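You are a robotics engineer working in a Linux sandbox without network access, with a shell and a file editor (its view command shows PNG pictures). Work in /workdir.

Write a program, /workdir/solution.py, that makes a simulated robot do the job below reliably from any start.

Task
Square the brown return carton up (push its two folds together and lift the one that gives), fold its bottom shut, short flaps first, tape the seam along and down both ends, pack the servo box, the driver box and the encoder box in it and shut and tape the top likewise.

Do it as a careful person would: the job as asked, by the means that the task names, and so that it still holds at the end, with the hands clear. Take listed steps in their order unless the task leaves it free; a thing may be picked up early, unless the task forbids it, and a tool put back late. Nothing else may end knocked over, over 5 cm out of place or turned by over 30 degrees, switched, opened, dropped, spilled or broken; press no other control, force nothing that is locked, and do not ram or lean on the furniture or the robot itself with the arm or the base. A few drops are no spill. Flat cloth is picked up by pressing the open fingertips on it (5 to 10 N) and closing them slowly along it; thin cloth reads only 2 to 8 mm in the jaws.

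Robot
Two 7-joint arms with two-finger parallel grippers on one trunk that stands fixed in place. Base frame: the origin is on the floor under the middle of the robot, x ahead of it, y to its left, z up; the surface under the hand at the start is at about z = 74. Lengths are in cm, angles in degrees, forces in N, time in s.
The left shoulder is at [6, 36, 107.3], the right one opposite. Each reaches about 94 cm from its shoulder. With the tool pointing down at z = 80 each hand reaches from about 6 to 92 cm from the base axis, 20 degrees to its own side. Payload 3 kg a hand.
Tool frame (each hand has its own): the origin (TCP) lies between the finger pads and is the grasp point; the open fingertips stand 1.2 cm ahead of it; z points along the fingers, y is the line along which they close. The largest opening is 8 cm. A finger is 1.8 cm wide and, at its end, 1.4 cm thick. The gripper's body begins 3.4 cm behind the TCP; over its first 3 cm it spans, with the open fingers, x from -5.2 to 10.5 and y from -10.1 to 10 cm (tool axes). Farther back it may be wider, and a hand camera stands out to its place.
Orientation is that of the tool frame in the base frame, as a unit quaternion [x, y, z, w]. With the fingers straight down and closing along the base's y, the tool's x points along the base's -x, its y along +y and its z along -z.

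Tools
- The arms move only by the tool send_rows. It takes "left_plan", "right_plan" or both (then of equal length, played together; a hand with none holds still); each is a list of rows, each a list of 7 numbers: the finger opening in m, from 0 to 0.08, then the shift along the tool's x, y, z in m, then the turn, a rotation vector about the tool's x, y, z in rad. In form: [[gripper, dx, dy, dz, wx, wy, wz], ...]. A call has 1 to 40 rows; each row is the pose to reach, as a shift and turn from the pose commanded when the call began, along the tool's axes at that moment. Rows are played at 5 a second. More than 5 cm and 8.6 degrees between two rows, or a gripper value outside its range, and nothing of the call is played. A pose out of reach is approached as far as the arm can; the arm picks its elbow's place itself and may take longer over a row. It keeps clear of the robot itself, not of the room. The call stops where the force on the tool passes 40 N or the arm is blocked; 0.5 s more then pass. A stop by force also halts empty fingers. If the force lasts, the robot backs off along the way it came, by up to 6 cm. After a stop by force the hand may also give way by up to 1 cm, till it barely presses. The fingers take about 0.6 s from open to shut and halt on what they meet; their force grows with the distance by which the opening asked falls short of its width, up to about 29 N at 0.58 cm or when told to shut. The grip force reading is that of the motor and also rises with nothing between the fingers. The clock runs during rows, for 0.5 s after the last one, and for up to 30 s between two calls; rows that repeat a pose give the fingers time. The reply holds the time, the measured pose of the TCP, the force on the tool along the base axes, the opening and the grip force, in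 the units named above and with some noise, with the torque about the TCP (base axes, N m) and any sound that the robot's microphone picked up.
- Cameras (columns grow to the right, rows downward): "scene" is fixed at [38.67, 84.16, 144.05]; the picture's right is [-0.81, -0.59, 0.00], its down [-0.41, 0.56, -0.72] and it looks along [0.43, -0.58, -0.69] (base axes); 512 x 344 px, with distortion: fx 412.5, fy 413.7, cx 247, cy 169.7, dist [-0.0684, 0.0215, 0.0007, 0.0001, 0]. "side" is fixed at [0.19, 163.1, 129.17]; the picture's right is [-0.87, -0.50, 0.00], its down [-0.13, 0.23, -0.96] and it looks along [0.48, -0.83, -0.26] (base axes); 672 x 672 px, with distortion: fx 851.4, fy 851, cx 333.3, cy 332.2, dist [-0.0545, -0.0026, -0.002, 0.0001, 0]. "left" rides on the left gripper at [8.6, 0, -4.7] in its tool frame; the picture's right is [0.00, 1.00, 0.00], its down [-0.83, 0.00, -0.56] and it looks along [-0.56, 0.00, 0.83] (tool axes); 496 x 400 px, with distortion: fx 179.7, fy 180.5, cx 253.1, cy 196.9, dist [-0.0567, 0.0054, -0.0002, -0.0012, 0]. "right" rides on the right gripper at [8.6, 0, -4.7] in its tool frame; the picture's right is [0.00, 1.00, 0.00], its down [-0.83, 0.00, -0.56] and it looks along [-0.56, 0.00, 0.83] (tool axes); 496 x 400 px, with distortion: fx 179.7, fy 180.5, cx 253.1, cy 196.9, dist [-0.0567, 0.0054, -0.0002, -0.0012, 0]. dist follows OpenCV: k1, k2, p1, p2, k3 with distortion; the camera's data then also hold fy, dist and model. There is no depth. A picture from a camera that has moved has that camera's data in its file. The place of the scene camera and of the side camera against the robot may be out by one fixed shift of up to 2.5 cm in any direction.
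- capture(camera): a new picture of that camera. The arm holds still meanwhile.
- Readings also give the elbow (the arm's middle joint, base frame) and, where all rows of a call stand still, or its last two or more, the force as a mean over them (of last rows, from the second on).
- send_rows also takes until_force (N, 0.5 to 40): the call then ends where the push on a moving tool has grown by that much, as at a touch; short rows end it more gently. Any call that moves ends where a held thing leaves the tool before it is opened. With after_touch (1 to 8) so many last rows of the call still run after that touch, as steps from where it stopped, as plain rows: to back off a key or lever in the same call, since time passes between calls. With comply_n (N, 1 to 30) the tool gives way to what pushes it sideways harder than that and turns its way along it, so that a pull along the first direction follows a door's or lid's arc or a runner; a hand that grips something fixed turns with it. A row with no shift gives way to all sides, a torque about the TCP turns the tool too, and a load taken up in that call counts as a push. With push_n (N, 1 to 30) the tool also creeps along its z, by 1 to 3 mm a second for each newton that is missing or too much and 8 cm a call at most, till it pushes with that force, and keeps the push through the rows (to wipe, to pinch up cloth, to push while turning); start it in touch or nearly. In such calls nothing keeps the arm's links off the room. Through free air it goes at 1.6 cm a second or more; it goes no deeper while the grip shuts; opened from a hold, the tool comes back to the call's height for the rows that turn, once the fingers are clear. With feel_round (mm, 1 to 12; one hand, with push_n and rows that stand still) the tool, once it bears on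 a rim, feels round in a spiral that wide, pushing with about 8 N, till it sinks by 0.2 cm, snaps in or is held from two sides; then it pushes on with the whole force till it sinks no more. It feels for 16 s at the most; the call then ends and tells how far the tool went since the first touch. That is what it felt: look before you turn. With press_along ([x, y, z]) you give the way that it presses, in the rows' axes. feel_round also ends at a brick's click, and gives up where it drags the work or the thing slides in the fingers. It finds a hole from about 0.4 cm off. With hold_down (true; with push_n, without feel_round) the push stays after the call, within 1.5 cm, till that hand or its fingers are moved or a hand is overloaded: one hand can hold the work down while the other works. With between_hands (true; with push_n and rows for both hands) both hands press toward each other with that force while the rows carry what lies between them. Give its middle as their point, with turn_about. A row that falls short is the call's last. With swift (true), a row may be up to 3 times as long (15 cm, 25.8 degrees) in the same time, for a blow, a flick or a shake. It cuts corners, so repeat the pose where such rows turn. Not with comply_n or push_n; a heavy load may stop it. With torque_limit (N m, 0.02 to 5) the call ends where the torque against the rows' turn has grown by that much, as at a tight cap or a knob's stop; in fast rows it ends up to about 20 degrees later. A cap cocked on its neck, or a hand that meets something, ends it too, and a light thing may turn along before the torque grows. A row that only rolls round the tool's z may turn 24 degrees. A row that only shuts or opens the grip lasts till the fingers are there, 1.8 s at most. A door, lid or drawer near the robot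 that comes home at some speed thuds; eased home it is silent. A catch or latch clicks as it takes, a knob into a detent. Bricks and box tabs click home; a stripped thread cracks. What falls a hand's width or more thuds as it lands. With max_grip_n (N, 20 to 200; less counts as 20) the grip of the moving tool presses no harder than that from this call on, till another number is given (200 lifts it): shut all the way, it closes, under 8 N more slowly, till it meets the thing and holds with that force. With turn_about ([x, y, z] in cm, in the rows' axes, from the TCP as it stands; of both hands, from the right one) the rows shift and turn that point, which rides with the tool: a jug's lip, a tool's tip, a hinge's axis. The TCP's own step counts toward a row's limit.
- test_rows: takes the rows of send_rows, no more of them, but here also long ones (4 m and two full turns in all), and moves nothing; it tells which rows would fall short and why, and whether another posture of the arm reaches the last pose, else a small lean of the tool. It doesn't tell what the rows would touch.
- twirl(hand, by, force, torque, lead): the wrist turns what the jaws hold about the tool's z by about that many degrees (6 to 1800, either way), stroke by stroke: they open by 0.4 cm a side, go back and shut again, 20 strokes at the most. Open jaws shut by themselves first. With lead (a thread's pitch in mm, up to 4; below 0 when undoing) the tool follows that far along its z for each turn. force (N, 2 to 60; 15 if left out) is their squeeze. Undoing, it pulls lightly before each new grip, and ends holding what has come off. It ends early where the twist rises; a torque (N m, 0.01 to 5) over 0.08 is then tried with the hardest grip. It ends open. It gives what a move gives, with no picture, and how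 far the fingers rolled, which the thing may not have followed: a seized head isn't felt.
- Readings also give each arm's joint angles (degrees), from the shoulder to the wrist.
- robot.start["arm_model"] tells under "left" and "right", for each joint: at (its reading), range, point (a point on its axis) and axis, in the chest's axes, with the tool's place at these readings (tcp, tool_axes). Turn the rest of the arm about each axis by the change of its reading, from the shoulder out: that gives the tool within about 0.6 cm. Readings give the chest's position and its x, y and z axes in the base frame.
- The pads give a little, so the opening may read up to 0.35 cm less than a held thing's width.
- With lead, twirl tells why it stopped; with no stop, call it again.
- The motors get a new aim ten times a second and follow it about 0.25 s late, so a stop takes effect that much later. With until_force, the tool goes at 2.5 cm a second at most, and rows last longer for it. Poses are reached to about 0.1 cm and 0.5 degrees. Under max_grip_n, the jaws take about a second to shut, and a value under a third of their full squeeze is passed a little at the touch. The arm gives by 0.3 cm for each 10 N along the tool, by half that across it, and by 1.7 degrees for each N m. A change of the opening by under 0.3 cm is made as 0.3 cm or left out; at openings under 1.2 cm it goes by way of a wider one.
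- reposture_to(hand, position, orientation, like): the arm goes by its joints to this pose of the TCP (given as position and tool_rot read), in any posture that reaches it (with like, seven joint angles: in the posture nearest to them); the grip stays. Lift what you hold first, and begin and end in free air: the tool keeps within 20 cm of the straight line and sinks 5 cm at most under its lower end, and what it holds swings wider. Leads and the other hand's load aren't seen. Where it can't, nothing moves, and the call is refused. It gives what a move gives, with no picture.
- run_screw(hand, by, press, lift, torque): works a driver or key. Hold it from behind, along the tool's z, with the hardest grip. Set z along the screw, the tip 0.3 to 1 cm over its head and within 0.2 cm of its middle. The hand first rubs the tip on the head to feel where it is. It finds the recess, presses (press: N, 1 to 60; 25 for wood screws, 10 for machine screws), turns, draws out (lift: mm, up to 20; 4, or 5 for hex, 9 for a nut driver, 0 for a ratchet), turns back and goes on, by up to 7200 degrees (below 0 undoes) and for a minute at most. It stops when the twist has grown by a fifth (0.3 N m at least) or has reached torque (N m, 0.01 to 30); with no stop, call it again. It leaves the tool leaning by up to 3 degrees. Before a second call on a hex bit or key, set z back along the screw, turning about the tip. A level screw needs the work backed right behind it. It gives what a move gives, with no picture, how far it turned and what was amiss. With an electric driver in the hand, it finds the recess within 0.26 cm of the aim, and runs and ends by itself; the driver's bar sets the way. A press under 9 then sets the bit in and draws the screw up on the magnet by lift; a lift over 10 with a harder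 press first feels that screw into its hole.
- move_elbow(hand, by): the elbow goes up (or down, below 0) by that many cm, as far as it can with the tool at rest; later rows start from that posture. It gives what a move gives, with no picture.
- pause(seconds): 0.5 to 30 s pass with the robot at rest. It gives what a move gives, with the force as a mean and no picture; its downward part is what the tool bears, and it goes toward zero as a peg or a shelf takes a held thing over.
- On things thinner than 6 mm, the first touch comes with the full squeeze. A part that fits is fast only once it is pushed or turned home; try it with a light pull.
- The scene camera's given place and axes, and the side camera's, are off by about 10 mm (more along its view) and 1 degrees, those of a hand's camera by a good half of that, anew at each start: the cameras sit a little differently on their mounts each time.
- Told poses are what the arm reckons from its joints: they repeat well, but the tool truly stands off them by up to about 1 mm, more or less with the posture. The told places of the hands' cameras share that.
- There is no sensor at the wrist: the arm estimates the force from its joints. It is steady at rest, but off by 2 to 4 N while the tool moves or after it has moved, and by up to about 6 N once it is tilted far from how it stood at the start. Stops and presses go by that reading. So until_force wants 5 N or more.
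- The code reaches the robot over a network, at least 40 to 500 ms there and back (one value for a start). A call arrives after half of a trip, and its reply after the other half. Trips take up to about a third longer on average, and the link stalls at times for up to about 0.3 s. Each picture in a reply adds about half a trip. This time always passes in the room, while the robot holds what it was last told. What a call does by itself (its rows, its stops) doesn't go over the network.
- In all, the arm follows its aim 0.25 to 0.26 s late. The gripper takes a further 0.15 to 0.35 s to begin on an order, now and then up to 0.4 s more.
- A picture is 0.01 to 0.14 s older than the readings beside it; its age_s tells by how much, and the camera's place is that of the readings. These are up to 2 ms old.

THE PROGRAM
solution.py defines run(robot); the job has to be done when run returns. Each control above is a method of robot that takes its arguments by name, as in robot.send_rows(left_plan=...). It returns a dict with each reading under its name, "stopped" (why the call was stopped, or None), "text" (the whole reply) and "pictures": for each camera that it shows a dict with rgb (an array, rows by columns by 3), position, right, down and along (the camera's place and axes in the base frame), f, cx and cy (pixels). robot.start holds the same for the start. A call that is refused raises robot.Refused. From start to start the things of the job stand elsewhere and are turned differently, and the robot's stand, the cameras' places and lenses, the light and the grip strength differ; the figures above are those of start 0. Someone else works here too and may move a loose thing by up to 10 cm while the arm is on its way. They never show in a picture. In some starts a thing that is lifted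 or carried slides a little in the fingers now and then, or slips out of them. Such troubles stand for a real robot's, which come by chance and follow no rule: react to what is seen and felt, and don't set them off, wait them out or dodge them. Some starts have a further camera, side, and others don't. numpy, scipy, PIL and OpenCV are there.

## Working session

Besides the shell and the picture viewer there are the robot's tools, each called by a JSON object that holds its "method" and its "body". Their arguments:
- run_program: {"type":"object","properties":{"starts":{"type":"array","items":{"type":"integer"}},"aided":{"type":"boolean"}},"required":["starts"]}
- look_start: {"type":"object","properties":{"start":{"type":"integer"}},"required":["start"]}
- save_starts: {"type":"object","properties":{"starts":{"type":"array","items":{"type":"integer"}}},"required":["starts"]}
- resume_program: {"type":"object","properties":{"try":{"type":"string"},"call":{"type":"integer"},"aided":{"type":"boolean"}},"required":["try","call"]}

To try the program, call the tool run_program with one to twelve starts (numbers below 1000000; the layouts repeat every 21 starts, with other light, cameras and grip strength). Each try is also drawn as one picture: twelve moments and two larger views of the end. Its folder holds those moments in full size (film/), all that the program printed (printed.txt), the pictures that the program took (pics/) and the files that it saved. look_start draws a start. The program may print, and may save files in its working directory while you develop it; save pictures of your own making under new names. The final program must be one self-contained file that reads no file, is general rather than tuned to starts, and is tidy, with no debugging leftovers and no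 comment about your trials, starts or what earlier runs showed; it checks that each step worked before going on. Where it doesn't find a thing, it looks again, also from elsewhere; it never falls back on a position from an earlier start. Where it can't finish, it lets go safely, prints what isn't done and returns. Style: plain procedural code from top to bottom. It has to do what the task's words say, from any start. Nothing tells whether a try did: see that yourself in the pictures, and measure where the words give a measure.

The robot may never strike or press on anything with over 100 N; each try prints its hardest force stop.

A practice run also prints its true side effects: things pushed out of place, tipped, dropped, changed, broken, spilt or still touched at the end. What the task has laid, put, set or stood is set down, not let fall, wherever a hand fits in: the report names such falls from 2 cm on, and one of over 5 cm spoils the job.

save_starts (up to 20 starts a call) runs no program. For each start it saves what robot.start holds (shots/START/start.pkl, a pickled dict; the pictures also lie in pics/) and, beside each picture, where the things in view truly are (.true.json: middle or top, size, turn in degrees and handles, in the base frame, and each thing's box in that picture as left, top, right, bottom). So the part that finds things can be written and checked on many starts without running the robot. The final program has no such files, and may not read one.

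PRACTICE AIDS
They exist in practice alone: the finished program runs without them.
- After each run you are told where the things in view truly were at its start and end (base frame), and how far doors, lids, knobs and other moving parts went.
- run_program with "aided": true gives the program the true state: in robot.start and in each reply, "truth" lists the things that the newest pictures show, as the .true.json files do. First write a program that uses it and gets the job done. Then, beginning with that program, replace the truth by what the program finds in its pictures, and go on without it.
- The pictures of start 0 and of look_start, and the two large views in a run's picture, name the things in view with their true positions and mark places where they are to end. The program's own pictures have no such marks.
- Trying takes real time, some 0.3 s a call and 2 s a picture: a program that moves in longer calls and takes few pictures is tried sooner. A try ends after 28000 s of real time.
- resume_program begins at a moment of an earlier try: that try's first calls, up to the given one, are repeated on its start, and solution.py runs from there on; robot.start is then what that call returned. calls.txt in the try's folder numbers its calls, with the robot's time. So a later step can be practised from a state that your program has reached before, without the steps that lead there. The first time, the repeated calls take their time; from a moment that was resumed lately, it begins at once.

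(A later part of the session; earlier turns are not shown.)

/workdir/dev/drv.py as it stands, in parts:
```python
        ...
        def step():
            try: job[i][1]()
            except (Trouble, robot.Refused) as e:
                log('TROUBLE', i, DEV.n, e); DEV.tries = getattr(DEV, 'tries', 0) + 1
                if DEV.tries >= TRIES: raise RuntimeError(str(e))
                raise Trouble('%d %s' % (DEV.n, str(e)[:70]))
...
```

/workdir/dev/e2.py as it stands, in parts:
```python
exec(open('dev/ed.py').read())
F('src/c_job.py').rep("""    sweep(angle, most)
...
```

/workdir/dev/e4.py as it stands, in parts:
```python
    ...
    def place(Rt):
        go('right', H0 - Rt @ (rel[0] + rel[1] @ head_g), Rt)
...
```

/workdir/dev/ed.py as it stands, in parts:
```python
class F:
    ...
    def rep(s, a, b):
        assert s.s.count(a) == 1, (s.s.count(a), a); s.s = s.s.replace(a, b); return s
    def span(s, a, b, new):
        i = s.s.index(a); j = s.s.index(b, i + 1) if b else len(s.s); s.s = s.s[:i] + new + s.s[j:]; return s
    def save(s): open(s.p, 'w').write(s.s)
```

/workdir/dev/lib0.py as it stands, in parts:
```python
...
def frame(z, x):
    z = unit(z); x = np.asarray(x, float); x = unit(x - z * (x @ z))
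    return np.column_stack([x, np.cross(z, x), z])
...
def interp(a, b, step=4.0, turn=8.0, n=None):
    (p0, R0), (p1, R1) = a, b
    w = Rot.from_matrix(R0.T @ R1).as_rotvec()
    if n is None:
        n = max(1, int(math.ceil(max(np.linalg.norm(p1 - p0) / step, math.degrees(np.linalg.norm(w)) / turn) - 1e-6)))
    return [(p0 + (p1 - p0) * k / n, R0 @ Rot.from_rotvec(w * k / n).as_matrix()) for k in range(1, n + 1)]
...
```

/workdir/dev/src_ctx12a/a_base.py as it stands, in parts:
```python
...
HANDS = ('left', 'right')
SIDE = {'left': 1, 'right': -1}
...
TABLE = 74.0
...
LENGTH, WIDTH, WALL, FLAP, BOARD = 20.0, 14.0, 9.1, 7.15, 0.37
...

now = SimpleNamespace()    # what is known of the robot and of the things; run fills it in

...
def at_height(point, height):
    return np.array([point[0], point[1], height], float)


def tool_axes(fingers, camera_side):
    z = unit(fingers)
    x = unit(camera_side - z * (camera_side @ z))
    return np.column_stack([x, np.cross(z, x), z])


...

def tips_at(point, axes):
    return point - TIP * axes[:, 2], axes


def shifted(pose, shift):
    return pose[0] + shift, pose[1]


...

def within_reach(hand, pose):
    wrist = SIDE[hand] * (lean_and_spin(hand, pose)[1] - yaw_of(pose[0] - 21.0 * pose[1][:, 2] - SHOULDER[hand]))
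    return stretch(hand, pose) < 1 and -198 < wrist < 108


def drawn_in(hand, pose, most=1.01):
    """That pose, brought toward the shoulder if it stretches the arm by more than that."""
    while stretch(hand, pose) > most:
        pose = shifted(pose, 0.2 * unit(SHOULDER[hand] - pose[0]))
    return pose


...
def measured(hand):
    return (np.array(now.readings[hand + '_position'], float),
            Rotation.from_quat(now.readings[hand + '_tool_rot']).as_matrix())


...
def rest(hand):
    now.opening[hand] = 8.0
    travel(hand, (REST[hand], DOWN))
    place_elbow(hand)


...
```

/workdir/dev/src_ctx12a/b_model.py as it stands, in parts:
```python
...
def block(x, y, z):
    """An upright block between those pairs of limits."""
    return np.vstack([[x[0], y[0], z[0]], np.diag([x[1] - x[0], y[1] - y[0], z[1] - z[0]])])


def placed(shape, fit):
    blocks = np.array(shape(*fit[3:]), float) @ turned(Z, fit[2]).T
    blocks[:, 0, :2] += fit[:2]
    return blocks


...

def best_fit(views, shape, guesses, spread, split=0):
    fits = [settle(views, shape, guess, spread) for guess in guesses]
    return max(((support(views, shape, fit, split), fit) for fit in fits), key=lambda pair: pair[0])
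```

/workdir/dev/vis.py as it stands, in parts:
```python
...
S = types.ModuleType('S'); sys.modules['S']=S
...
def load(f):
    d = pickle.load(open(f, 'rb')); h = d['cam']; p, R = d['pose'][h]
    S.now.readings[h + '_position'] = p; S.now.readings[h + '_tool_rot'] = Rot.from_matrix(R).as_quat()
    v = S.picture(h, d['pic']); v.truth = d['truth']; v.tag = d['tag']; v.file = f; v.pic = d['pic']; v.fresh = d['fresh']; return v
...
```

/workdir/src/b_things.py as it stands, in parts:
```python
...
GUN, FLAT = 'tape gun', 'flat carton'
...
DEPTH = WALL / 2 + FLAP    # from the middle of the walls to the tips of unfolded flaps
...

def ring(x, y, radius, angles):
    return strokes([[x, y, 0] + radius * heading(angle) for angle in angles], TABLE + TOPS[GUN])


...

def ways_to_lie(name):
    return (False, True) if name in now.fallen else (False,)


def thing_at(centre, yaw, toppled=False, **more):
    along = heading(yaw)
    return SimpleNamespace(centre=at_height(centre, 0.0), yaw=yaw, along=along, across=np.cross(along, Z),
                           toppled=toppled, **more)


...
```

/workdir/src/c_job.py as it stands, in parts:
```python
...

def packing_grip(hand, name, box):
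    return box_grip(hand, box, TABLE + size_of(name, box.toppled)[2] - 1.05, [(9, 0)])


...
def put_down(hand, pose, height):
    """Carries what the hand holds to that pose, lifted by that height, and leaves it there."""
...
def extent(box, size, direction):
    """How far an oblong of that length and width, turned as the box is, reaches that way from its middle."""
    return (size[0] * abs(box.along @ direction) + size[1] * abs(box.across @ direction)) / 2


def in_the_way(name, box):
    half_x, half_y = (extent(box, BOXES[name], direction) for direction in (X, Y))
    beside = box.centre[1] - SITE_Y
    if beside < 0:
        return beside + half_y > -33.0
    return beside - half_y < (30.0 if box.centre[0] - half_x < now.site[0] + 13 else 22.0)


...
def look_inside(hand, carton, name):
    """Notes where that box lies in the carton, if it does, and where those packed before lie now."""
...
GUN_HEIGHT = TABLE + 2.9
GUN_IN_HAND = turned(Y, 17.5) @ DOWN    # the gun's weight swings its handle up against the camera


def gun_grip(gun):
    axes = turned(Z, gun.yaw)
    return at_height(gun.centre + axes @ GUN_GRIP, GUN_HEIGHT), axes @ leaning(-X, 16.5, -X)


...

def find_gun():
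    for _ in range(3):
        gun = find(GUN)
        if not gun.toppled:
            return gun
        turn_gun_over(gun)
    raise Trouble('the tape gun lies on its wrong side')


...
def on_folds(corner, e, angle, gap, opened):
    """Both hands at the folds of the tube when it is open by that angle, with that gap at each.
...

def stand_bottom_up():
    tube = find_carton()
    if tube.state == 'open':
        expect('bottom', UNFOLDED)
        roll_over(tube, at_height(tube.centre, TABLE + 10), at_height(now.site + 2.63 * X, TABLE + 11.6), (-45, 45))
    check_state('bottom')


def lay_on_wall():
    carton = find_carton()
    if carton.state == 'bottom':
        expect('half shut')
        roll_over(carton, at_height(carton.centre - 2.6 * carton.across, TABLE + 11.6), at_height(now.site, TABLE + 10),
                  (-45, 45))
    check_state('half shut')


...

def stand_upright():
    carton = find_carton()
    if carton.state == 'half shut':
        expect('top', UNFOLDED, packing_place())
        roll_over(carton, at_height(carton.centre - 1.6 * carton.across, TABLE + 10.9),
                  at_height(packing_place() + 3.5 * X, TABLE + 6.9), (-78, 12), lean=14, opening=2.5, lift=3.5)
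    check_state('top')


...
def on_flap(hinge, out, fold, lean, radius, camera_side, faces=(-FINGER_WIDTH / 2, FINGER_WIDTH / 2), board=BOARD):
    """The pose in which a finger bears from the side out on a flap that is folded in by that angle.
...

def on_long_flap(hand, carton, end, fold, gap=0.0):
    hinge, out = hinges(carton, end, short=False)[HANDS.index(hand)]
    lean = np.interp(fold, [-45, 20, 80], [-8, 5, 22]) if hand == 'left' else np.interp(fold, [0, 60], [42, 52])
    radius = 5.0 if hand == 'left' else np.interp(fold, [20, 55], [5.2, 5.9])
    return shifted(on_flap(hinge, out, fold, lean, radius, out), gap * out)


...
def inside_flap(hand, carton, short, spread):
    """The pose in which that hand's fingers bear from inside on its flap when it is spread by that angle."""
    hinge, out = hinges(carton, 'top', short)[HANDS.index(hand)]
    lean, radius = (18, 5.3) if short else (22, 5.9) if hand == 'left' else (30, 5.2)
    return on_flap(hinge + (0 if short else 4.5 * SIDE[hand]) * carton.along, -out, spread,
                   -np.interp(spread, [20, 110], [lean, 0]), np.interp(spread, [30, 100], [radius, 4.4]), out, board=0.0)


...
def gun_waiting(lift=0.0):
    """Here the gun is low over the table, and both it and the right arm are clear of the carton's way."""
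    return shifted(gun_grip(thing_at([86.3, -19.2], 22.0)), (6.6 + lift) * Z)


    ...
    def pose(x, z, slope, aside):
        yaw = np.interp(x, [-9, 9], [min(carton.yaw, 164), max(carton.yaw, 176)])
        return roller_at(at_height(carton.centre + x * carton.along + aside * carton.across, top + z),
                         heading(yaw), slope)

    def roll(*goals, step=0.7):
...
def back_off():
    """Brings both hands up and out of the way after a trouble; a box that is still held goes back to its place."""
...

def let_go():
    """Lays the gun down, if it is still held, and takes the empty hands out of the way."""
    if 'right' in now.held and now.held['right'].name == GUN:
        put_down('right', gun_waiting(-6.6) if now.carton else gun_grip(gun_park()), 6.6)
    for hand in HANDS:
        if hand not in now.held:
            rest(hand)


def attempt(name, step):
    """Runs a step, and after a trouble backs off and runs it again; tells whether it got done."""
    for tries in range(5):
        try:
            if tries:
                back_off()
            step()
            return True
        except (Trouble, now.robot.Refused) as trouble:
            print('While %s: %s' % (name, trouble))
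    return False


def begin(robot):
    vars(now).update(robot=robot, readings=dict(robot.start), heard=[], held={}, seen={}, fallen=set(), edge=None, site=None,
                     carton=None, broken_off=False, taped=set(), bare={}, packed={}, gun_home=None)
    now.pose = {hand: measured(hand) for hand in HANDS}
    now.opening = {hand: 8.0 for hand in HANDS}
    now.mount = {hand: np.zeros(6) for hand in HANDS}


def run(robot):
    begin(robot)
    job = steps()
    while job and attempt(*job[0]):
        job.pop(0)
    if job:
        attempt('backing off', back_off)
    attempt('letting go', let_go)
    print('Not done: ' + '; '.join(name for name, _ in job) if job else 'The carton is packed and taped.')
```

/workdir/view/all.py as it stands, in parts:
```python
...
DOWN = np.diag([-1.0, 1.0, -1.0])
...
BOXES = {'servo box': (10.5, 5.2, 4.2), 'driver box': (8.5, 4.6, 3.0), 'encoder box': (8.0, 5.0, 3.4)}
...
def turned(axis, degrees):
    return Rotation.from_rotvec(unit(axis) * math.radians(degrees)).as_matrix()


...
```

```bash
cd /workdir; awk 'length > 120 {print FILENAME": "FNR": "length": "$0}' src/*.py; cat src/*.py > view/all.py; python3 -m pyflakes view/all.py 2>&1 | head; python3 - <<'E'
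import ast, re
s = open('/workdir/view/all.py').read(); t = ast.parse(s)
print('no doc:', [(n.name, n.end_lineno - n.lineno + 1) for n in t.body if isinstance(n, ast.FunctionDef) and not ast.get_docstring(n)])
names = [n.name for n in t.body if isinstance(n, (ast.FunctionDef, ast.ClassDef))] + [x.id for n in t.body if isinstance(n, ast.Assign) for tg in n.targets for x in ast.walk(tg) if isinstance(x, ast.Name)]
print('unused:', [n for n in names if len(re.findall(r'\b%s\b' % n, s)) < 2])
E
```

```text
src/a_base.py: 213: 127:     return [drawn_in(hand, (at_height(place, max(place[2], height)), axes)) for place, axes in (now.pose[hand], pose)] + [pose]
src/b_look.py: 68: 123:     return image[np.clip(spots.imag + 0.5, 0, rows - 1).astype(int), np.clip(spots.real + 0.5, 0, columns - 1).astype(int)]
src/b_look.py: 82: 123:         matches = [(best.queryIdx, best.trainIdx) for best, second in cv2.BFMatcher().knnMatch(marks[i][1], marks[j][1], 2)
src/b_things.py: 219: 127:         body = block((-half_x, half_x), (-DEPTH if state == 'open' else -WALL / 2 - BOARD, DEPTH), (TABLE, TABLE + 2 * half_y))
src/c_job.py: 98: 125:     return sorted(places, key=lambda place: np.linalg.norm(place.centre - box.centre) + 3 * place.centre[0] + abs(place.yaw))
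src/c_job.py: 193: 122:         if (box is None or np.linalg.norm(box.centre - carton.centre) < LENGTH / 2) and look_inside('left', carton, name):
src/c_job.py: 353: 124:         return [shifted(pose, error * Z) for pose, error in zip(on_folds(corner + slid * e, e, angle, gap, opened), errors)]
src/c_job.py: 571: 121:                    -np.interp(spread, [20, 110], [lean, 0]), np.interp(spread, [30, 100], [radius, 4.4]), out, board=0.0)
src/c_job.py: 881: 125:     vars(now).update(robot=robot, readings=dict(robot.start), heard=[], held={}, seen={}, fallen=set(), edge=None, site=None,
python3.13: No module named pyflakes
no doc: [('sin', 2), ('cos', 2), ('unit', 2), ('turned', 2), ('heading', 2), ('yaw_of', 2), ('wrapped', 2), ('at_height', 2), ('tool_axes', 4), ('tips_at', 2), ('shifted', 2), ('within_reach', 3), ('measured', 3), ('force', 2), ('check_held', 4), ('move', 2), ('move_both', 2), ('both_shifted', 2), ('set_jaws', 4), ('travel', 2), ('travel_both', 2), ('rest', 4), ('rest_both', 5), ('photo', 2), ('values_at', 3), ('placed', 4), ('best_fit', 3), ('ring', 2), ('size_of', 3), ('ways_to_lie', 2), ('thing_at', 4), ('hand_for', 2), ('expect_folds', 2), ('packing_grip', 2), ('release', 2), ('in_the_way', 6), ('move_aside', 8), ('gun_grip', 3), ('find_gun', 7), ('take_gun', 6), ('gun_park', 2), ('park_gun', 3), ('check_state', 3), ('stand_bottom_up', 6), ('lay_on_wall', 7), ('stand_upright', 7), ('arc', 2), ('on_long_flap', 5), ('fold_long_flaps_together', 10), ('lift_off', 2), ('steps', 16), ('begin', 6), ('run', 9)]
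unused: []
```

```bash
cd /workdir; cat > dev/e3.py <<'E'
exec(open('dev/ed.py').read())
def doc(f, head, text):
    return f.rep(head + '\n', head + '\n    """' + text + '"""\n')
f = F('src/a_base.py')
f.rep("""    return [drawn_in(hand, (at_height(place, max(place[2], height)), axes)) for place, axes in (now.pose[hand], pose)] + [pose]
""", """    raised = [(at_height(place, max(place[2], height)), axes) for place, axes in (now.pose[hand], pose)]
    return [drawn_in(hand, corner) for corner in raised] + [pose]
""").rep("run fills it in", "see begin")
doc(f, "def tool_axes(fingers, camera_side):", "Tool axes with the fingers pointing that way and the hand's camera on that side.")
doc(f, "def tips_at(point, axes):", "The pose with those axes that has the fingertips at that point.")
doc(f, "def within_reach(hand, pose):", "Whether the arm reaches that pose with its last joint inside its range.")
f.save()

f = F('src/b_look.py')
f.rep("""    return image[np.clip(spots.imag + 0.5, 0, rows - 1).astype(int), np.clip(spots.real + 0.5, 0, columns - 1).astype(int)]
""", """    return image[np.clip(spots.imag + 0.5, 0, rows - 1).astype(int),
                 np.clip(spots.real + 0.5, 0, columns - 1).astype(int)]
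""").rep("""        matches = [(best.queryIdx, best.trainIdx) for best, second in cv2.BFMatcher().knnMatch(marks[i][1], marks[j][1], 2)
                   if best.distance < 0.8 * second.distance]
""", """        nearest = cv2.BFMatcher().knnMatch(marks[i][1], marks[j][1], 2)
        matches = [(best.queryIdx, best.trainIdx) for best, other in nearest if best.distance < 0.8 * other.distance]
""").save()

f = F('src/b_model.py')
doc(f, "def placed(shape, fit):", "The shape's blocks in the base frame.")
doc(f, "def best_fit(views, shape, guesses, spread, split=0):", "The support and the fit of that guess which settles best.")
f.save()

f = F('src/b_things.py')
f.rep("""        body = block((-half_x, half_x), (-DEPTH if state == 'open' else -WALL / 2 - BOARD, DEPTH), (TABLE, TABLE + 2 * half_y))
""", """        far_end = DEPTH if state == 'open' else WALL / 2 + BOARD
        body = block((-half_x, half_x), (-far_end, DEPTH), (TABLE, TABLE + 2 * half_y))
""")
doc(f, "def ring(x, y, radius, angles):", "An arc on the upper face of the gun's roll.")
doc(f, "def ways_to_lie(name):", "Whether a thing may be toppled: only if it has slipped out of the fingers.")
doc(f, "def thing_at(centre, yaw, toppled=False, **more):", "Where a thing lies: along is the way of its yaw, and across points to the right of that.")
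f.save()

f = F('src/c_job.py')
f.rep("""    return sorted(places, key=lambda place: np.linalg.norm(place.centre - box.centre) + 3 * place.centre[0] + abs(place.yaw))
""", """    return sorted(places, key=lambda place: math.dist(place.centre, box.centre) + 3 * place.centre[0] + abs(place.yaw))
""").rep("""        if (box is None or np.linalg.norm(box.centre - carton.centre) < LENGTH / 2) and look_inside('left', carton, name):
            return
""", """        on_the_table = box and math.dist(box.centre, carton.centre) > LENGTH / 2
        if not on_the_table and look_inside('left', carton, name):
            return
""").rep("""        return [shifted(pose, error * Z) for pose, error in zip(on_folds(corner + slid * e, e, angle, gap, opened), errors)]
""", """        poses = on_folds(corner + slid * e, e, angle, gap, opened)
        return [shifted(pose, error * Z) for pose, error in zip(poses, errors)]
""").rep("""    return on_flap(hinge + (0 if short else 4.5 * SIDE[hand]) * carton.along, -out, spread,
                   -np.interp(spread, [20, 110], [lean, 0]), np.interp(spread, [30, 100], [radius, 4.4]), out, board=0.0)
""", """    hinge = hinge + (0 if short else 4.5 * SIDE[hand]) * carton.along
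    return on_flap(hinge, -out, spread, -np.interp(spread, [20, 110], [lean, 0]),
                   np.interp(spread, [30, 100], [radius, 4.4]), out, board=0.0)
""").span("def let_go():", "def run(robot):", '''def let_go():
    """Sets down whatever is still held and takes the hands out of the way."""
    for hand, held in list(now.held.items()):
        put_down(hand, gun_waiting(-6.6) if held.name == GUN else held.pose, 6.6)
    for hand in HANDS:
        rest(hand)


def attempt(name, step):
    """Runs a step, and after any fault backs off and runs it again; tells whether it got done."""
    for tries in range(5):
        try:
            if tries:
                back_off()
            step()
            return True
        except Exception as fault:
            print('While %s: %s' % (name, fault))
    return False


def begin(robot):
    now.robot = robot
    now.readings = dict(robot.start)
    now.heard = []
    now.pose = {hand: measured(hand) for hand in HANDS}     # as last commanded
    now.opening = {hand: 8.0 for hand in HANDS}
    now.mount = {hand: np.zeros(6) for hand in HANDS}       # how far each camera sits off its told place
    now.edge = now.site = None                              # the table's front edge, and the middle of the work
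    now.seen = {}                                           # where each loose thing is to be looked for
    now.held = {}                                           # what each hand holds
    now.fallen = set()                                      # the things that have slipped out of the fingers
    now.gun_home = None                                     # where the gun lay when it was first taken
    now.carton = None                                       # the opened carton, as seen or as expected
    now.broken_off = False                                  # whether a move was broken off since it was seen
    now.taped = set()                                       # its ends that bear tape
    now.bare = {}                                           # at each end, the places that still lack tape
    now.packed = {}                                         # the boxes in it


''')
doc(f, "def packing_grip(hand, name, box):", "A grip at the very top of the box, so that the box reaches far into the carton.")
doc(f, "def in_the_way(name, box):", "Whether a box lies where the carton, the gun or the hands will need room.")
doc(f, "def gun_grip(gun):", "The right hand's pose on the handle of the gun when that lies there.")
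doc(f, "def find_gun():", "Finds the gun, and turns it over if it lies on its wrong side.")
doc(f, "def on_long_flap(hand, carton, end, fold, gap=0.0):", "The left hand on the far long flap, or the right on the near one, when that is folded in by that angle.")
doc(f, "def stand_bottom_up():", "Rolls the open tube onto the edges of its top flaps.")
doc(f, "def lay_on_wall():", "Rolls the carton onto a long wall, with its taped bottom away from the robot.")
doc(f, "def stand_upright():", "Rolls the carton on, onto its taped bottom.")
f.save()
E
python3 dev/e3.py; awk 'length > 120 {print FILENAME": "FNR": "length": "$0}' src/*.py; tail -52 src/c_job.py; cat dev/ed.py
```

```text
    ]


def let_go():
    """Sets down whatever is still held and takes the hands out of the way."""
    for hand, held in list(now.held.items()):
        put_down(hand, gun_waiting(-6.6) if held.name == GUN else held.pose, 6.6)
    for hand in HANDS:
        rest(hand)


def attempt(name, step):
    """Runs a step, and after any fault backs off and runs it again; tells whether it got done."""
    for tries in range(5):
        try:
            if tries:
                back_off()
            step()
            return True
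        except Exception as fault:
            print('While %s: %s' % (name, fault))
    return False


def begin(robot):
    now.robot = robot
    now.readings = dict(robot.start)
    now.heard = []
    now.pose = {hand: measured(hand) for hand in HANDS}     # as last commanded
    now.opening = {hand: 8.0 for hand in HANDS}
    now.mount = {hand: np.zeros(6) for hand in HANDS}       # how far each camera sits off its told place
    now.edge = now.site = None                              # the table's front edge, and the middle of the work
    now.seen = {}                                           # where each loose thing is to be looked for
    now.held = {}                                           # what each hand holds
    now.fallen = set()                                      # the things that have slipped out of the fingers
    now.gun_home = None                                     # where the gun lay when it was first taken
    now.carton = None                                       # the opened carton, as seen or as expected
    now.broken_off = False                                  # whether a move was broken off since it was seen
    now.taped = set()                                       # its ends that bear tape
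    now.bare = {}                                           # at each end, the places that still lack tape
    now.packed = {}                                         # the boxes in it


def run(robot):
    begin(robot)
    job = steps()
    while job and attempt(*job[0]):
        job.pop(0)
    if job:
        attempt('backing off', back_off)
    attempt('letting go', let_go)
    print('Not done: ' + '; '.join(name for name, _ in job) if job else 'The carton is packed and taped.')
class F:
    def __init__(s, name): s.p = '/workdir/' + name; s.s = open(s.p).read()
    def rep(s, a, b):
        assert s.s.count(a) == 1, (s.s.count(a), a); s.s = s.s.replace(a, b); return s
    def span(s, a, b, new):
        i = s.s.index(a); j = s.s.index(b, i + 1) if b else len(s.s); s.s = s.s[:i] + new + s.s[j:]; return s
    def save(s): open(s.p, 'w').write(s.s)
```

```bash
cd /workdir; cat > dev/e4.py <<'E'
exec(open('dev/ed.py').read())
f = F('src/c_job.py')
f.rep("""        return beside + half_y > -33.0
""", """        return beside + half_y > -33.0 or (box.centre - GUN_WAITS.centre) @ GUN_WAITS.across > -3.3
""").rep("""    return shifted(gun_grip(thing_at([86.3, -19.2], 22.0)), (6.6 + lift) * Z)
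""", """    return shifted(gun_grip(GUN_WAITS), (6.6 + lift) * Z)
""").rep("""GUN_IN_HAND = turned(Y, 17.5) @ DOWN    # the gun's weight swings its handle up against the camera
""", """GUN_IN_HAND = turned(Y, 17.5) @ DOWN    # the gun's weight swings its handle up against the camera
GUN_WAITS = thing_at([86.3, -19.2], 22.0)    # it is held over this place while the left hand slides the carton
""").rep("""        put_down(hand, gun_waiting(-6.6) if held.name == GUN else held.pose, 6.6)
""", """        put_down(hand, gun_grip(GUN_WAITS) if held.name == GUN and now.carton else held.pose, 6.6)
""").save()
E
python3 dev/e4.py; dev/go 0 99 - 5; cp -r src dev/src_ctx12b; python3 - <<'E'
import glob, pickle, numpy as np
exec(open('/workdir/dev/vis.py').read())
seen = {}
for run in sorted(glob.glob('/workdir/runs/09[13]_*')):
    k = int(run.split('start')[-1]) % 21
    f = sorted(glob.glob(run + '/look_*_survey_*.pkl'))[11]; d = pickle.load(open(f, 'rb')); t = d['truth']['encoder box']
    e = pickle.load(open(sorted(glob.glob(run + '/look_*.pkl'))[14], 'rb'))['edge']; S.now.site = np.array([e + 9.5, 18, 0])
    b = S.thing_at(t['centre'], t['yaw']); hy = S.extent(b, S.BOXES['encoder box'], S.Y)
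    seen[k] = (t['centre'][:2], t['yaw'], round(e), 'old', bool(b.centre[1] - 18 + hy > -33), 'new', bool(S.in_the_way('encoder box', b)))
for k in sorted(seen): print(k, *seen[k])
E
```

```text
0 [79.0, -17.7] -143.0 59 old True new True
1 [79.6, -26.5] -167.0 59 old False new True
2 [62.2, -16.1] 139.0 54 old True new True
3 [81.5, -23.2] -162.0 54 old False new True
4 [73.4, -17.2] -152.0 54 old True new True
5 [76.5, -14.9] 79.0 54 old True new True
6 [74.3, -18.6] 60.0 59 old True new True
7 [80.3, -22.4] -132.0 54 old False new True
8 [69.9, -24.6] -20.0 59 old False new True
9 [67.8, -16.4] -87.0 54 old True new True
10 [81.4, -21.1] -47.0 54 old False new True
11 [64.7, -14.8] -165.0 54 old True new True
12 [63.0, -19.5] -36.0 54 old False new False
13 [76.8, -21.0] -41.0 59 old False new True
14 [81.8, -26.1] -163.0 59 old False new True
15 [63.4, -12.8] -80.0 54 old True new True
16 [64.6, -15.6] -53.0 54 old True new True
17 [63.0, -22.4] -22.0 54 old False new False
18 [64.6, -15.7] -48.0 54 old True new True
19 [65.7, -16.8] 45.0 54 old True new True
20 [61.4, -13.4] -143.0 54 old True new True
```

{"method": "run_program", "body": {"starts": [180,181,182,183,184,185,186,190,192,196,197,199], "aided": true}}

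```text
start 180: the program ran to its end; ended at 1224 s after 453 calls; force stops 0; side effects: none; picture: runs/095_start180/film.png
truly, at the start (base frame, cm): servo box middle [67.4, 52.8, 76.1], turned -96.0 degrees; brown return carton inside top [66.4, 34.3, 81.3], turned -80.0 degrees; driver box middle [88.3, 55.9, 75.5], turned 1.0 degrees; encoder box middle [63.0, -19.5, 75.7], turned -36.0 degrees; brown return carton right bottom flap middle [65.5, 16.9, 74.4], turned to -0.0 degrees (shut 90.0, open 0.0); brown return carton back bottom flap middle [64.6, 19.8, 75.1], turned to 0.0 degrees (shut 90.0, open 0.0); red tape gun middle [76.9, 0.0, 76.9], turned 12.0 degrees; brown return carton right wall middle [73.1, 18.2, 74.4], turned to 2.0 degrees (shut 90.0, open 0.0); brown return carton back wall middle [72.6, 21.2, 75.1], turned to 178.0 degrees (shut 90.0, open 0.0); brown return carton left bottom flap middle [62.1, 36.6, 74.8], turned to 0.0 degrees (shut 90.0, open 0.0); brown return carton front bottom flap middle [62.3, 33.6, 74.2], turned to 0.0 degrees (shut 90.0, open 0.0); brown return carton left wall middle [69.8, 37.9, 74.8], turned to 2.0 degrees (shut 90.0, open 0.0)
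truly, at the end (base frame, cm): brown return carton middle [70.9, 22.0, 78.7], turned -90.0 degrees; servo box middle [64.0, 28.5, 76.8], turned -179.0 degrees; brown return carton inside top [63.7, 22.0, 74.8], turned -90.0 degrees; driver box middle [63.8, 16.0, 76.2], turned -1.0 degrees; encoder box middle [64.6, 21.3, 76.2], turned -179.0 degrees; brown return carton left top flap middle [63.6, 28.7, 82.9], turned to 89.7 degrees (shut 90.0, open 0.0); brown return carton left wall middle [63.6, 32.3, 78.7], turned to 91.0 degrees (shut 90.0, open 0.0); brown return carton back top flap middle [60.1, 22.2, 83.3], turned to 89.7 degrees (shut 90.0, open 0.0); brown return carton front top flap middle [67.3, 22.0, 83.3], turned to 89.8 degrees (shut 90.0, open 0.0); brown return carton back wall middle [56.5, 22.2, 78.7], turned to 89.0 degrees (shut 90.0, open 0.0); brown return carton left bottom flap middle [63.6, 28.7, 74.5], turned to 89.7 degrees (shut 90.0, open 0.0); brown return carton right top flap middle [63.8, 15.5, 82.9], turned to 89.7 degrees (shut 90.0, open 0.0); brown return carton back bottom flap middle [60.1, 22.2, 74.2], turned to 90.0 degrees (shut 90.0, open 0.0); brown return carton front bottom flap middle [67.3, 22.0, 74.2], turned to 90.0 degrees (shut 90.0, open 0.0); brown return carton right wall middle [63.7, 11.9, 78.7], turned to 91.0 degrees (shut 90.0, open 0.0); brown return carton right bottom flap middle [63.8, 15.5, 74.5], turned to 89.7 degrees (shut 90.0, open 0.0)
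truly, parts that move: brown return carton right bottom flap turns from 90 (shut) to 0 (open) degrees: -0 at the start, -0 to 162.1 on the way, 89.7 at the end; brown return carton back bottom flap turns from 90 (shut) to 0 (open) degrees: 0 at the start, 0 to 90.7 on the way, 90 at the end; brown return carton right wall turns from 90 (shut) to 0 (open) degrees: 2 at the start, 2 to 135 on the way, 91 at the end; brown return carton back wall turns from 90 (shut) to 0 (open) degrees: 178 at the start, 45 to 178 on the way, 89 at the end; brown return carton left bottom flap turns from 90 (shut) to 0 (open) degrees: 0 at the start, 0 to 160.8 on the way, 89.7 at the end; brown return carton front bottom flap turns from 90 (shut) to 0 (open) degrees: 0 at the start, 0 to 90.7 on the way, 90 at the end; brown return carton left wall turns from 90 (shut) to 0 (open) degrees: 2 at the start, 2 to 135 on the way, 91 at the end; brown return carton left top flap turns from 90 (shut) to 0 (open) degrees: 0 at the start, -134.2 to 122.7 on the way, 89.7 at the end
While 7: 122 the short flaps did not stay in
DONE

start 181: the program ran to its end; ended at 1174 s after 432 calls; force stops 0; side effects: none; picture: runs/095_start181/film.png
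truly, at the start (base frame, cm): brown return carton middle [72.4, 36.8, 74.2], turned -90.0 degrees; servo box middle [77.0, 56.5, 76.1], turned 119.0 degrees; brown return carton inside top [68.4, 36.7, 81.3], turned -90.0 degrees; driver box middle [72.5, 72.7, 75.5], turned 87.0 degrees; encoder box middle [76.8, -21.0, 75.7], turned -41.0 degrees; brown return carton left bottom flap middle [64.6, 39.7, 74.8], turned to 0.0 degrees (shut 90.0, open 0.0); brown return carton front bottom flap middle [64.2, 36.7, 74.2], turned to 0.0 degrees (shut 90.0, open 0.0); brown return carton left wall middle [72.3, 39.8, 74.8], turned to 2.0 degrees (shut 90.0, open 0.0); brown return carton right bottom flap middle [64.7, 19.7, 74.4], turned to -0.0 degrees (shut 90.0, open 0.0); brown return carton back bottom flap middle [64.3, 22.7, 75.1], turned to 0.0 degrees (shut 90.0, open 0.0)
truly, at the end (base frame, cm): brown return carton middle [75.6, 26.1, 78.7], turned -92.0 degrees; servo box middle [69.1, 32.9, 76.8], turned -2.0 degrees; brown return carton inside top [68.5, 26.4, 74.8], turned -92.0 degrees; driver box middle [69.0, 20.3, 76.2], turned -2.0 degrees; encoder box middle [69.3, 25.8, 76.0], turned 178.0 degrees; brown return carton left top flap middle [68.7, 33.0, 82.9], turned to 89.6 degrees (shut 90.0, open 0.0); brown return carton back top flap middle [64.8, 26.6, 83.3], turned to 89.5 degrees (shut 90.0, open 0.0); brown return carton left wall middle [68.8, 36.6, 78.7], turned to 90.3 degrees (shut 90.0, open 0.0); brown return carton front top flap middle [72.1, 26.3, 83.3], turned to 89.6 degrees (shut 90.0, open 0.0); brown return carton back wall middle [61.3, 26.7, 78.7], turned to 89.7 degrees (shut 90.0, open 0.0); brown return carton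 left bottom flap middle [68.7, 33.0, 74.5], turned to 89.7 degrees (shut 90.0, open 0.0); brown return carton right top flap middle [68.2, 19.8, 82.9], turned to 89.6 degrees (shut 90.0, open 0.0); brown return carton back bottom flap middle [64.8, 26.6, 74.2], turned to 90.0 degrees (shut 90.0, open 0.0); brown return carton front bottom flap middle [72.1, 26.3, 74.2], turned to 90.0 degrees (shut 90.0, open 0.0); brown return carton right wall middle [68.1, 16.3, 78.7], turned to 90.3 degrees (shut 90.0, open 0.0); brown return carton right bottom flap middle [68.2, 19.8, 74.5], turned to 89.7 degrees (shut 90.0, open 0.0)
truly, parts that move: brown return carton left bottom flap turns from 90 (shut) to 0 (open) degrees: 0 at the start, 0 to 158.6 on the way, 89.7 at the end; brown return carton front bottom flap turns from 90 (shut) to 0 (open) degrees: 0 at the start, 0 to 90 on the way, 90 at the end; brown return carton left wall turns from 90 (shut) to 0 (open) degrees: 2 at the start, 2 to 135 on the way, 90.3 at the end; brown return carton right bottom flap turns from 90 (shut) to 0 (open) degrees: -0 at the start, -0 to 156.3 on the way, 89.7 at the end; brown return carton back bottom flap turns from 90 (shut) to 0 (open) degrees: 0 at the start, 0 to 90 on the way, 90 at the end; brown return carton left top flap turns from 90 (shut) to 0 (open) degrees: 0 at the start, -138.9 to 123.2 on the way, 89.6 at the end; brown return carton front top flap turns from 90 (shut) to 0 (open) degrees: 0 at the start, -101.6 to 89.6 on the way, 89.6 at the end; brown return carton back wall turns from 90 (shut) to 0 (open) degrees: 178 at the start, 45 to 178 on the way, 89.7 at the end
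DONE

start 182: the program ran to its end; ended at 1189 s after 451 calls; force stops 0; side effects: none; picture: runs/095_start182/film.png
truly, at the start (base frame, cm): brown return carton middle [74.4, 26.5, 74.2], turned -102.0 degrees; servo box middle [82.9, 61.6, 76.1], turned 24.0 degrees; brown return carton inside top [70.6, 27.2, 81.3], turned -102.0 degrees; driver box middle [77.2, 45.1, 75.5], turned 27.0 degrees; encoder box middle [81.8, -26.1, 75.7], turned -163.0 degrees; brown return carton right bottom flap middle [63.4, 11.4, 74.4], turned to -0.0 degrees (shut 90.0, open 0.0); brown return carton back bottom flap middle [63.6, 14.4, 75.1], turned to 0.0 degrees (shut 90.0, open 0.0); brown return carton back wall middle [71.6, 12.7, 75.1], turned to 178.0 degrees (shut 90.0, open 0.0); brown return carton left bottom flap middle [67.5, 31.0, 74.8], turned to 0.0 degrees (shut 90.0, open 0.0); brown return carton front bottom flap middle [66.5, 28.1, 74.2], turned to 0.0 degrees (shut 90.0, open 0.0); brown return carton back top flap middle [79.6, 11.1, 75.1], turned to 0.0 degrees (shut 90.0, open 0.0); red tape gun middle [83.2, -5.1, 76.9], turned -2.0 degrees; brown return carton left wall middle [75.0, 29.4, 74.8], turned to 2.0 degrees (shut 90.0, open 0.0); brown return carton front top flap middle [82.4, 24.8, 74.2], turned to 0.0 degrees (shut 90.0, open 0.0); brown return carton left top flap middle [82.6, 27.8, 74.8], turned to 0.0 degrees (shut 90.0, open 0.0)
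truly, at the end (base frame, cm): brown return carton middle [75.4, 17.5, 78.7], turned -92.0 degrees; servo box middle [69.1, 24.3, 76.8], turned -2.0 degrees; brown return carton inside top [68.2, 17.8, 74.8], turned -92.0 degrees; driver box middle [68.5, 11.9, 76.2], turned 178.0 degrees; encoder box middle [68.7, 17.2, 76.1], turned -3.0 degrees; brown return carton left top flap middle [68.4, 24.4, 82.9], turned to 89.9 degrees (shut 90.0, open 0.0); brown return carton left wall middle [68.6, 28.0, 78.7], turned to 90.4 degrees (shut 90.0, open 0.0); brown return carton back top flap middle [64.6, 18.0, 83.3], turned to 90.3 degrees (shut 90.0, open 0.0); brown return carton front top flap middle [71.8, 17.6, 83.3], turned to 90.2 degrees (shut 90.0, open 0.0); brown return carton back wall middle [61.0, 18.2, 78.7], turned to 89.6 degrees (shut 90.0, open 0.0); brown return carton left bottom flap middle [68.4, 24.4, 74.5], turned to 89.7 degrees (shut 90.0, open 0.0); brown return carton back bottom flap middle [64.6, 18.0, 74.2], turned to 90.0 degrees (shut 90.0, open 0.0); brown return carton right top flap middle [68.0, 11.2, 82.9], turned to 89.9 degrees (shut 90.0, open 0.0); brown return carton right wall middle [67.8, 7.6, 78.7], turned to 90.4 degrees (shut 90.0, open 0.0); brown return carton front bottom flap middle [71.8, 17.6, 74.2], turned to 90.0 degrees (shut 90.0, open 0.0)
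truly, parts that move: brown return carton right bottom flap turns from 90 (shut) to 0 (open) degrees: -0 at the start, -0 to 156.8 on the way, 89.7 at the end; brown return carton back bottom flap turns from 90 (shut) to 0 (open) degrees: 0 at the start, 0 to 90.6 on the way, 90 at the end; brown return carton back wall turns from 90 (shut) to 0 (open) degrees: 178 at the start, 45 to 178 on the way, 89.6 at the end; brown return carton left bottom flap turns from 90 (shut) to 0 (open) degrees: 0 at the start, 0 to 156.4 on the way, 89.7 at the end; brown return carton front bottom flap turns from 90 (shut) to 0 (open) degrees: 0 at the start, 0 to 90.6 on the way, 90 at the end; brown return carton back top flap turns from 90 (shut) to 0 (open) degrees: 0 at the start, -99.6 to 90.3 on the way, 90.3 at the end; brown return carton left wall turns from 90 (shut) to 0 (open) degrees: 2 at the start, 2 to 135 on the way, 90.4 at the end; brown return carton front top flap turns from 90 (shut) to 0 (open) degrees: 0 at the start, -95.9 to 90.2 on the way, 90.2 at the end
DONE

start 183: the program ran to its end; ended at 1234 s after 434 calls; force stops 0; side effects: none; picture: runs/095_start183/film.png
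truly, at the start (base frame, cm): brown return carton middle [72.3, 36.0, 74.2], turned -90.0 degrees; servo box middle [62.4, 60.4, 76.1], turned -167.0 degrees; brown return carton inside top [68.3, 36.0, 81.3], turned -90.0 degrees; driver box middle [81.2, 57.5, 75.5], turned 130.0 degrees; encoder box middle [63.4, -12.8, 75.7], turned -80.0 degrees; brown return carton right bottom flap middle [64.6, 19.0, 74.4], turned to -0.0 degrees (shut 90.0, open 0.0); brown return carton back bottom flap middle [64.2, 22.0, 75.1], turned to 0.0 degrees (shut 90.0, open 0.0); red tape gun middle [75.2, 2.4, 76.9], turned 2.0 degrees; brown return carton back wall middle [72.3, 22.0, 75.1], turned to 178.0 degrees (shut 90.0, open 0.0); brown return carton left bottom flap middle [64.6, 39.0, 74.8], turned to 0.0 degrees (shut 90.0, open 0.0); brown return carton front bottom flap middle [64.2, 36.0, 74.2], turned to 0.0 degrees (shut 90.0, open 0.0); brown return carton back top flap middle [80.4, 22.0, 75.1], turned to 0.0 degrees (shut 90.0, open 0.0)
truly, at the end (base frame, cm): brown return carton middle [70.4, 24.0, 78.7], turned -93.0 degrees; servo box middle [63.9, 31.4, 76.8], turned -3.0 degrees; brown return carton inside top [63.3, 24.4, 74.8], turned -93.0 degrees; driver box middle [63.1, 18.8, 76.2], turned -3.0 degrees; encoder box middle [63.8, 24.1, 76.1], turned -3.0 degrees; brown return carton left top flap middle [63.5, 31.2, 82.9], turned to 90.0 degrees (shut 90.0, open 0.0); brown return carton left wall middle [63.8, 34.7, 78.7], turned to 91.2 degrees (shut 90.0, open 0.0); brown return carton back top flap middle [59.7, 24.9, 83.3], turned to 90.3 degrees (shut 90.0, open 0.0); brown return carton front top flap middle [66.9, 24.2, 83.3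], turned to 90.3 degrees (shut 90.0, open 0.0); brown return carton back wall middle [56.1, 25.1, 78.7], turned to 88.8 degrees (shut 90.0, open 0.0); brown return carton left bottom flap middle [63.5, 31.2, 74.5], turned to 89.7 degrees (shut 90.0, open 0.0); brown return carton right top flap middle [63.0, 17.9, 82.9], turned to 90.0 degrees (shut 90.0, open 0.0); brown return carton back bottom flap middle [59.7, 24.9, 74.2], turned to 90.0 degrees (shut 90.0, open 0.0); brown return carton front bottom flap middle [66.9, 24.2, 74.2], turned to 90.0 degrees (shut 90.0, open 0.0); brown return carton right wall middle [62.7, 14.4, 78.7], turned to 91.2 degrees (shut 90.0, open 0.0); brown return carton right bottom flap middle [63.0, 17.9, 74.5], turned to 89.7 degrees (shut 90.0, open 0.0)
truly, parts that move: brown return carton right bottom flap turns from 90 (shut) to 0 (open) degrees: -0 at the start, -0 to 156.9 on the way, 89.7 at the end; brown return carton back bottom flap turns from 90 (shut) to 0 (open) degrees: 0 at the start, 0 to 90.5 on the way, 90 at the end; brown return carton back wall turns from 90 (shut) to 0 (open) degrees: 178 at the start, 45 to 178 on the way, 88.8 at the end; brown return carton left bottom flap turns from 90 (shut) to 0 (open) degrees: 0 at the start, 0 to 160 on the way, 89.7 at the end; brown return carton front bottom flap turns from 90 (shut) to 0 (open) degrees: 0 at the start, 0 to 90.6 on the way, 90 at the end; brown return carton back top flap turns from 90 (shut) to 0 (open) degrees: 0 at the start, -103.1 to 90.3 on the way, 90.3 at the end; brown return carton left wall turns from 90 (shut) to 0 (open) degrees: 2 at the start, 2 to 135 on the way, 91.2 at the end; brown return carton left top flap turns from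 90 (shut) to 0 (open) degrees: 0 at the start, -136.2 to 122.8 on the way, 90 at the end
DONE

start 184: the program ran to its end; ended at 1165 s after 453 calls; force stops 0; side effects: none; picture: runs/095_start184/film.png
truly, at the start (base frame, cm): brown return carton middle [75.6, 30.0, 74.2], turned -121.0 degrees; servo box middle [69.3, 50.1, 76.1], turned -92.0 degrees; brown return carton inside top [72.2, 32.0, 81.3], turned -121.0 degrees; driver box middle [85.1, 48.6, 75.5], turned -164.0 degrees; encoder box middle [64.6, -15.6, 75.7], turned -53.0 degrees; brown return carton right bottom flap middle [60.1, 19.5, 74.4], turned to -0.0 degrees (shut 90.0, open 0.0); brown return carton right wall middle [66.7, 15.5, 74.4], turned to 2.0 degrees (shut 90.0, open 0.0); brown return carton back bottom flap middle [61.3, 22.3, 75.1], turned to 0.0 degrees (shut 90.0, open 0.0); brown return carton front bottom flap middle [68.6, 34.2, 74.2], turned to 0.0 degrees (shut 90.0, open 0.0); brown return carton left bottom flap middle [70.5, 36.6, 74.8], turned to 0.0 degrees (shut 90.0, open 0.0); brown return carton back wall middle [68.3, 18.0, 75.1], turned to 178.0 degrees (shut 90.0, open 0.0); brown return carton right top flap middle [73.3, 11.4, 74.4], turned to -0.0 degrees (shut 90.0, open 0.0); red tape gun middle [76.6, 0.0, 76.9], turned 2.0 degrees; brown return carton back top flap middle [75.2, 13.8, 75.1], turned to 0.0 degrees (shut 90.0, open 0.0); brown return carton left wall middle [77.1, 32.5, 74.8], turned to 2.0 degrees (shut 90.0, open 0.0)
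truly, at the end (base frame, cm): brown return carton middle [70.7, 21.8, 78.7], turned -91.0 degrees; servo box middle [64.2, 28.4, 76.8], turned 179.0 degrees; brown return carton inside top [63.5, 21.9, 74.8], turned -91.0 degrees; driver box middle [63.6, 15.9, 76.2], turned 180.0 degrees; encoder box middle [63.8, 21.0, 76.2], turned -2.0 degrees; brown return carton left top flap middle [63.6, 28.6, 82.9], turned to 89.8 degrees (shut 90.0, open 0.0); brown return carton left wall middle [63.7, 32.1, 78.7], turned to 90.0 degrees (shut 90.0, open 0.0); brown return carton back top flap middle [59.9, 22.0, 83.3], turned to 90.1 degrees (shut 90.0, open 0.0); brown return carton front top flap middle [67.1, 21.9, 83.3], turned to 90.1 degrees (shut 90.0, open 0.0); brown return carton back wall middle [56.3, 22.1, 78.7], turned to 90.0 degrees (shut 90.0, open 0.0); brown return carton left bottom flap middle [63.6, 28.6, 74.5], turned to 89.7 degrees (shut 90.0, open 0.0); brown return carton right top flap middle [63.4, 15.3, 82.9], turned to 89.8 degrees (shut 90.0, open 0.0); brown return carton back bottom flap middle [59.9, 22.0, 74.2], turned to 90.1 degrees (shut 90.0, open 0.0); brown return carton front bottom flap middle [67.1, 21.9, 74.2], turned to 90.1 degrees (shut 90.0, open 0.0); red tape gun middle [76.6, 0.0, 76.9], turned 2.0 degrees; brown return carton right wall middle [63.3, 11.8, 78.7], turned to 90.0 degrees (shut 90.0, open 0.0)
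truly, parts that move: brown return carton right bottom flap turns from 90 (shut) to 0 (open) degrees: -0 at the start, -0 to 162.8 on the way, 89.7 at the end; brown return carton right wall turns from 90 (shut) to 0 (open) degrees: 2 at the start, 2 to 135 on the way, 90 at the end; brown return carton back bottom flap turns from 90 (shut) to 0 (open) degrees: 0 at the start, 0 to 90.9 on the way, 90.1 at the end; brown return carton front bottom flap turns from 90 (shut) to 0 (open) degrees: 0 at the start, 0 to 90.9 on the way, 90.1 at the end; brown return carton left bottom flap turns from 90 (shut) to 0 (open) degrees: 0 at the start, 0 to 160.2 on the way, 89.7 at the end; brown return carton back wall turns from 90 (shut) to 0 (open) degrees: 178 at the start, 45 to 178 on the way, 90 at the end; brown return carton right top flap turns from 90 (shut) to 0 (open) degrees: -0 at the start, -139.9 to 127.3 on the way, 89.8 at the end; brown return carton back top flap turns from 90 (shut) to 0 (open) degrees: 0 at the start, -103.6 to 90.1 on the way, 90.1 at the end
While 7: 138 the short flaps did not stay in
DONE

start 185: the program ran to its end; ended at 1129 s after 456 calls; force stops 2, the hardest at 40 N; side effects: none; picture: runs/095_start185/film.png
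truly, at the start (base frame, cm): brown return carton middle [70.8, 38.4, 74.2], turned -112.0 degrees; servo box middle [61.6, 70.7, 76.1], turned 102.0 degrees; brown return carton inside top [67.1, 39.9, 81.3], turned -112.0 degrees; driver box middle [83.4, 67.5, 75.5], turned 32.0 degrees; encoder box middle [63.0, -22.4, 75.7], turned -22.0 degrees; brown return carton right bottom flap middle [57.3, 25.5, 74.4], turned to -0.0 degrees (shut 90.0, open 0.0); brown return carton back bottom flap middle [58.1, 28.4, 75.1], turned to 0.0 degrees (shut 90.0, open 0.0)
truly, at the end (base frame, cm): brown return carton middle [70.7, 26.9, 78.7], turned -92.0 degrees; servo box middle [64.2, 34.1, 76.8], turned -2.0 degrees; brown return carton inside top [63.6, 27.2, 74.8], turned -92.0 degrees; driver box middle [64.1, 21.5, 76.2], turned -1.0 degrees; encoder box middle [64.2, 27.0, 76.0], turned 178.0 degrees; brown return carton left top flap middle [63.7, 34.0, 82.9], turned to 89.7 degrees (shut 90.0, open 0.0); brown return carton left wall middle [64.0, 37.5, 78.7], turned to 91.3 degrees (shut 90.0, open 0.0); brown return carton back top flap middle [60.0, 27.7, 83.3], turned to 90.0 degrees (shut 90.0, open 0.0); brown return carton front top flap middle [67.2, 27.0, 83.3], turned to 90.0 degrees (shut 90.0, open 0.0); brown return carton back wall middle [56.4, 27.8, 78.7], turned to 88.7 degrees (shut 90.0, open 0.0); brown return carton left bottom flap middle [63.7, 34.0, 74.5], turned to 89.7 degrees (shut 90.0, open 0.0); brown return carton right top flap middle [63.4, 20.7, 82.9], turned to 89.7 degrees (shut 90.0, open 0.0); brown return carton back bottom flap middle [60.0, 27.7, 74.2], turned to 90.0 degrees (shut 90.0, open 0.0); brown return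 carton front bottom flap middle [67.2, 27.0, 74.2], turned to 90.0 degrees (shut 90.0, open 0.0); brown return carton right wall middle [63.1, 17.2, 78.7], turned to 91.3 degrees (shut 90.0, open 0.0); brown return carton right bottom flap middle [63.4, 20.7, 74.5], turned to 89.7 degrees (shut 90.0, open 0.0)
truly, parts that move: brown return carton right bottom flap turns from 90 (shut) to 0 (open) degrees: -0 at the start, -0 to 154.3 on the way, 89.7 at the end; brown return carton back bottom flap turns from 90 (shut) to 0 (open) degrees: 0 at the start, 0 to 90.4 on the way, 90 at the end; brown return carton left bottom flap turns from 90 (shut) to 0 (open) degrees: 0 at the start, 0 to 157.8 on the way, 89.7 at the end; brown return carton front bottom flap turns from 90 (shut) to 0 (open) degrees: 0 at the start, 0 to 90.5 on the way, 90 at the end; brown return carton left wall turns from 90 (shut) to 0 (open) degrees: 2 at the start, 2 to 135 on the way, 91.3 at the end; brown return carton back wall turns from 90 (shut) to 0 (open) degrees: 178 at the start, 45 to 178 on the way, 88.7 at the end; brown return carton left top flap turns from 90 (shut) to 0 (open) degrees: 0 at the start, -137.9 to 122.9 on the way, 89.7 at the end; brown return carton front top flap turns from 90 (shut) to 0 (open) degrees: 0 at the start, -99.9 to 90 on the way, 90 at the end
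While 12: 247 the servo box slipped out of the fingers
DONE

start 186: the program ran to its end; ended at 1062 s after 422 calls; force stops 0; side effects: none; picture: runs/095_start186/film.png
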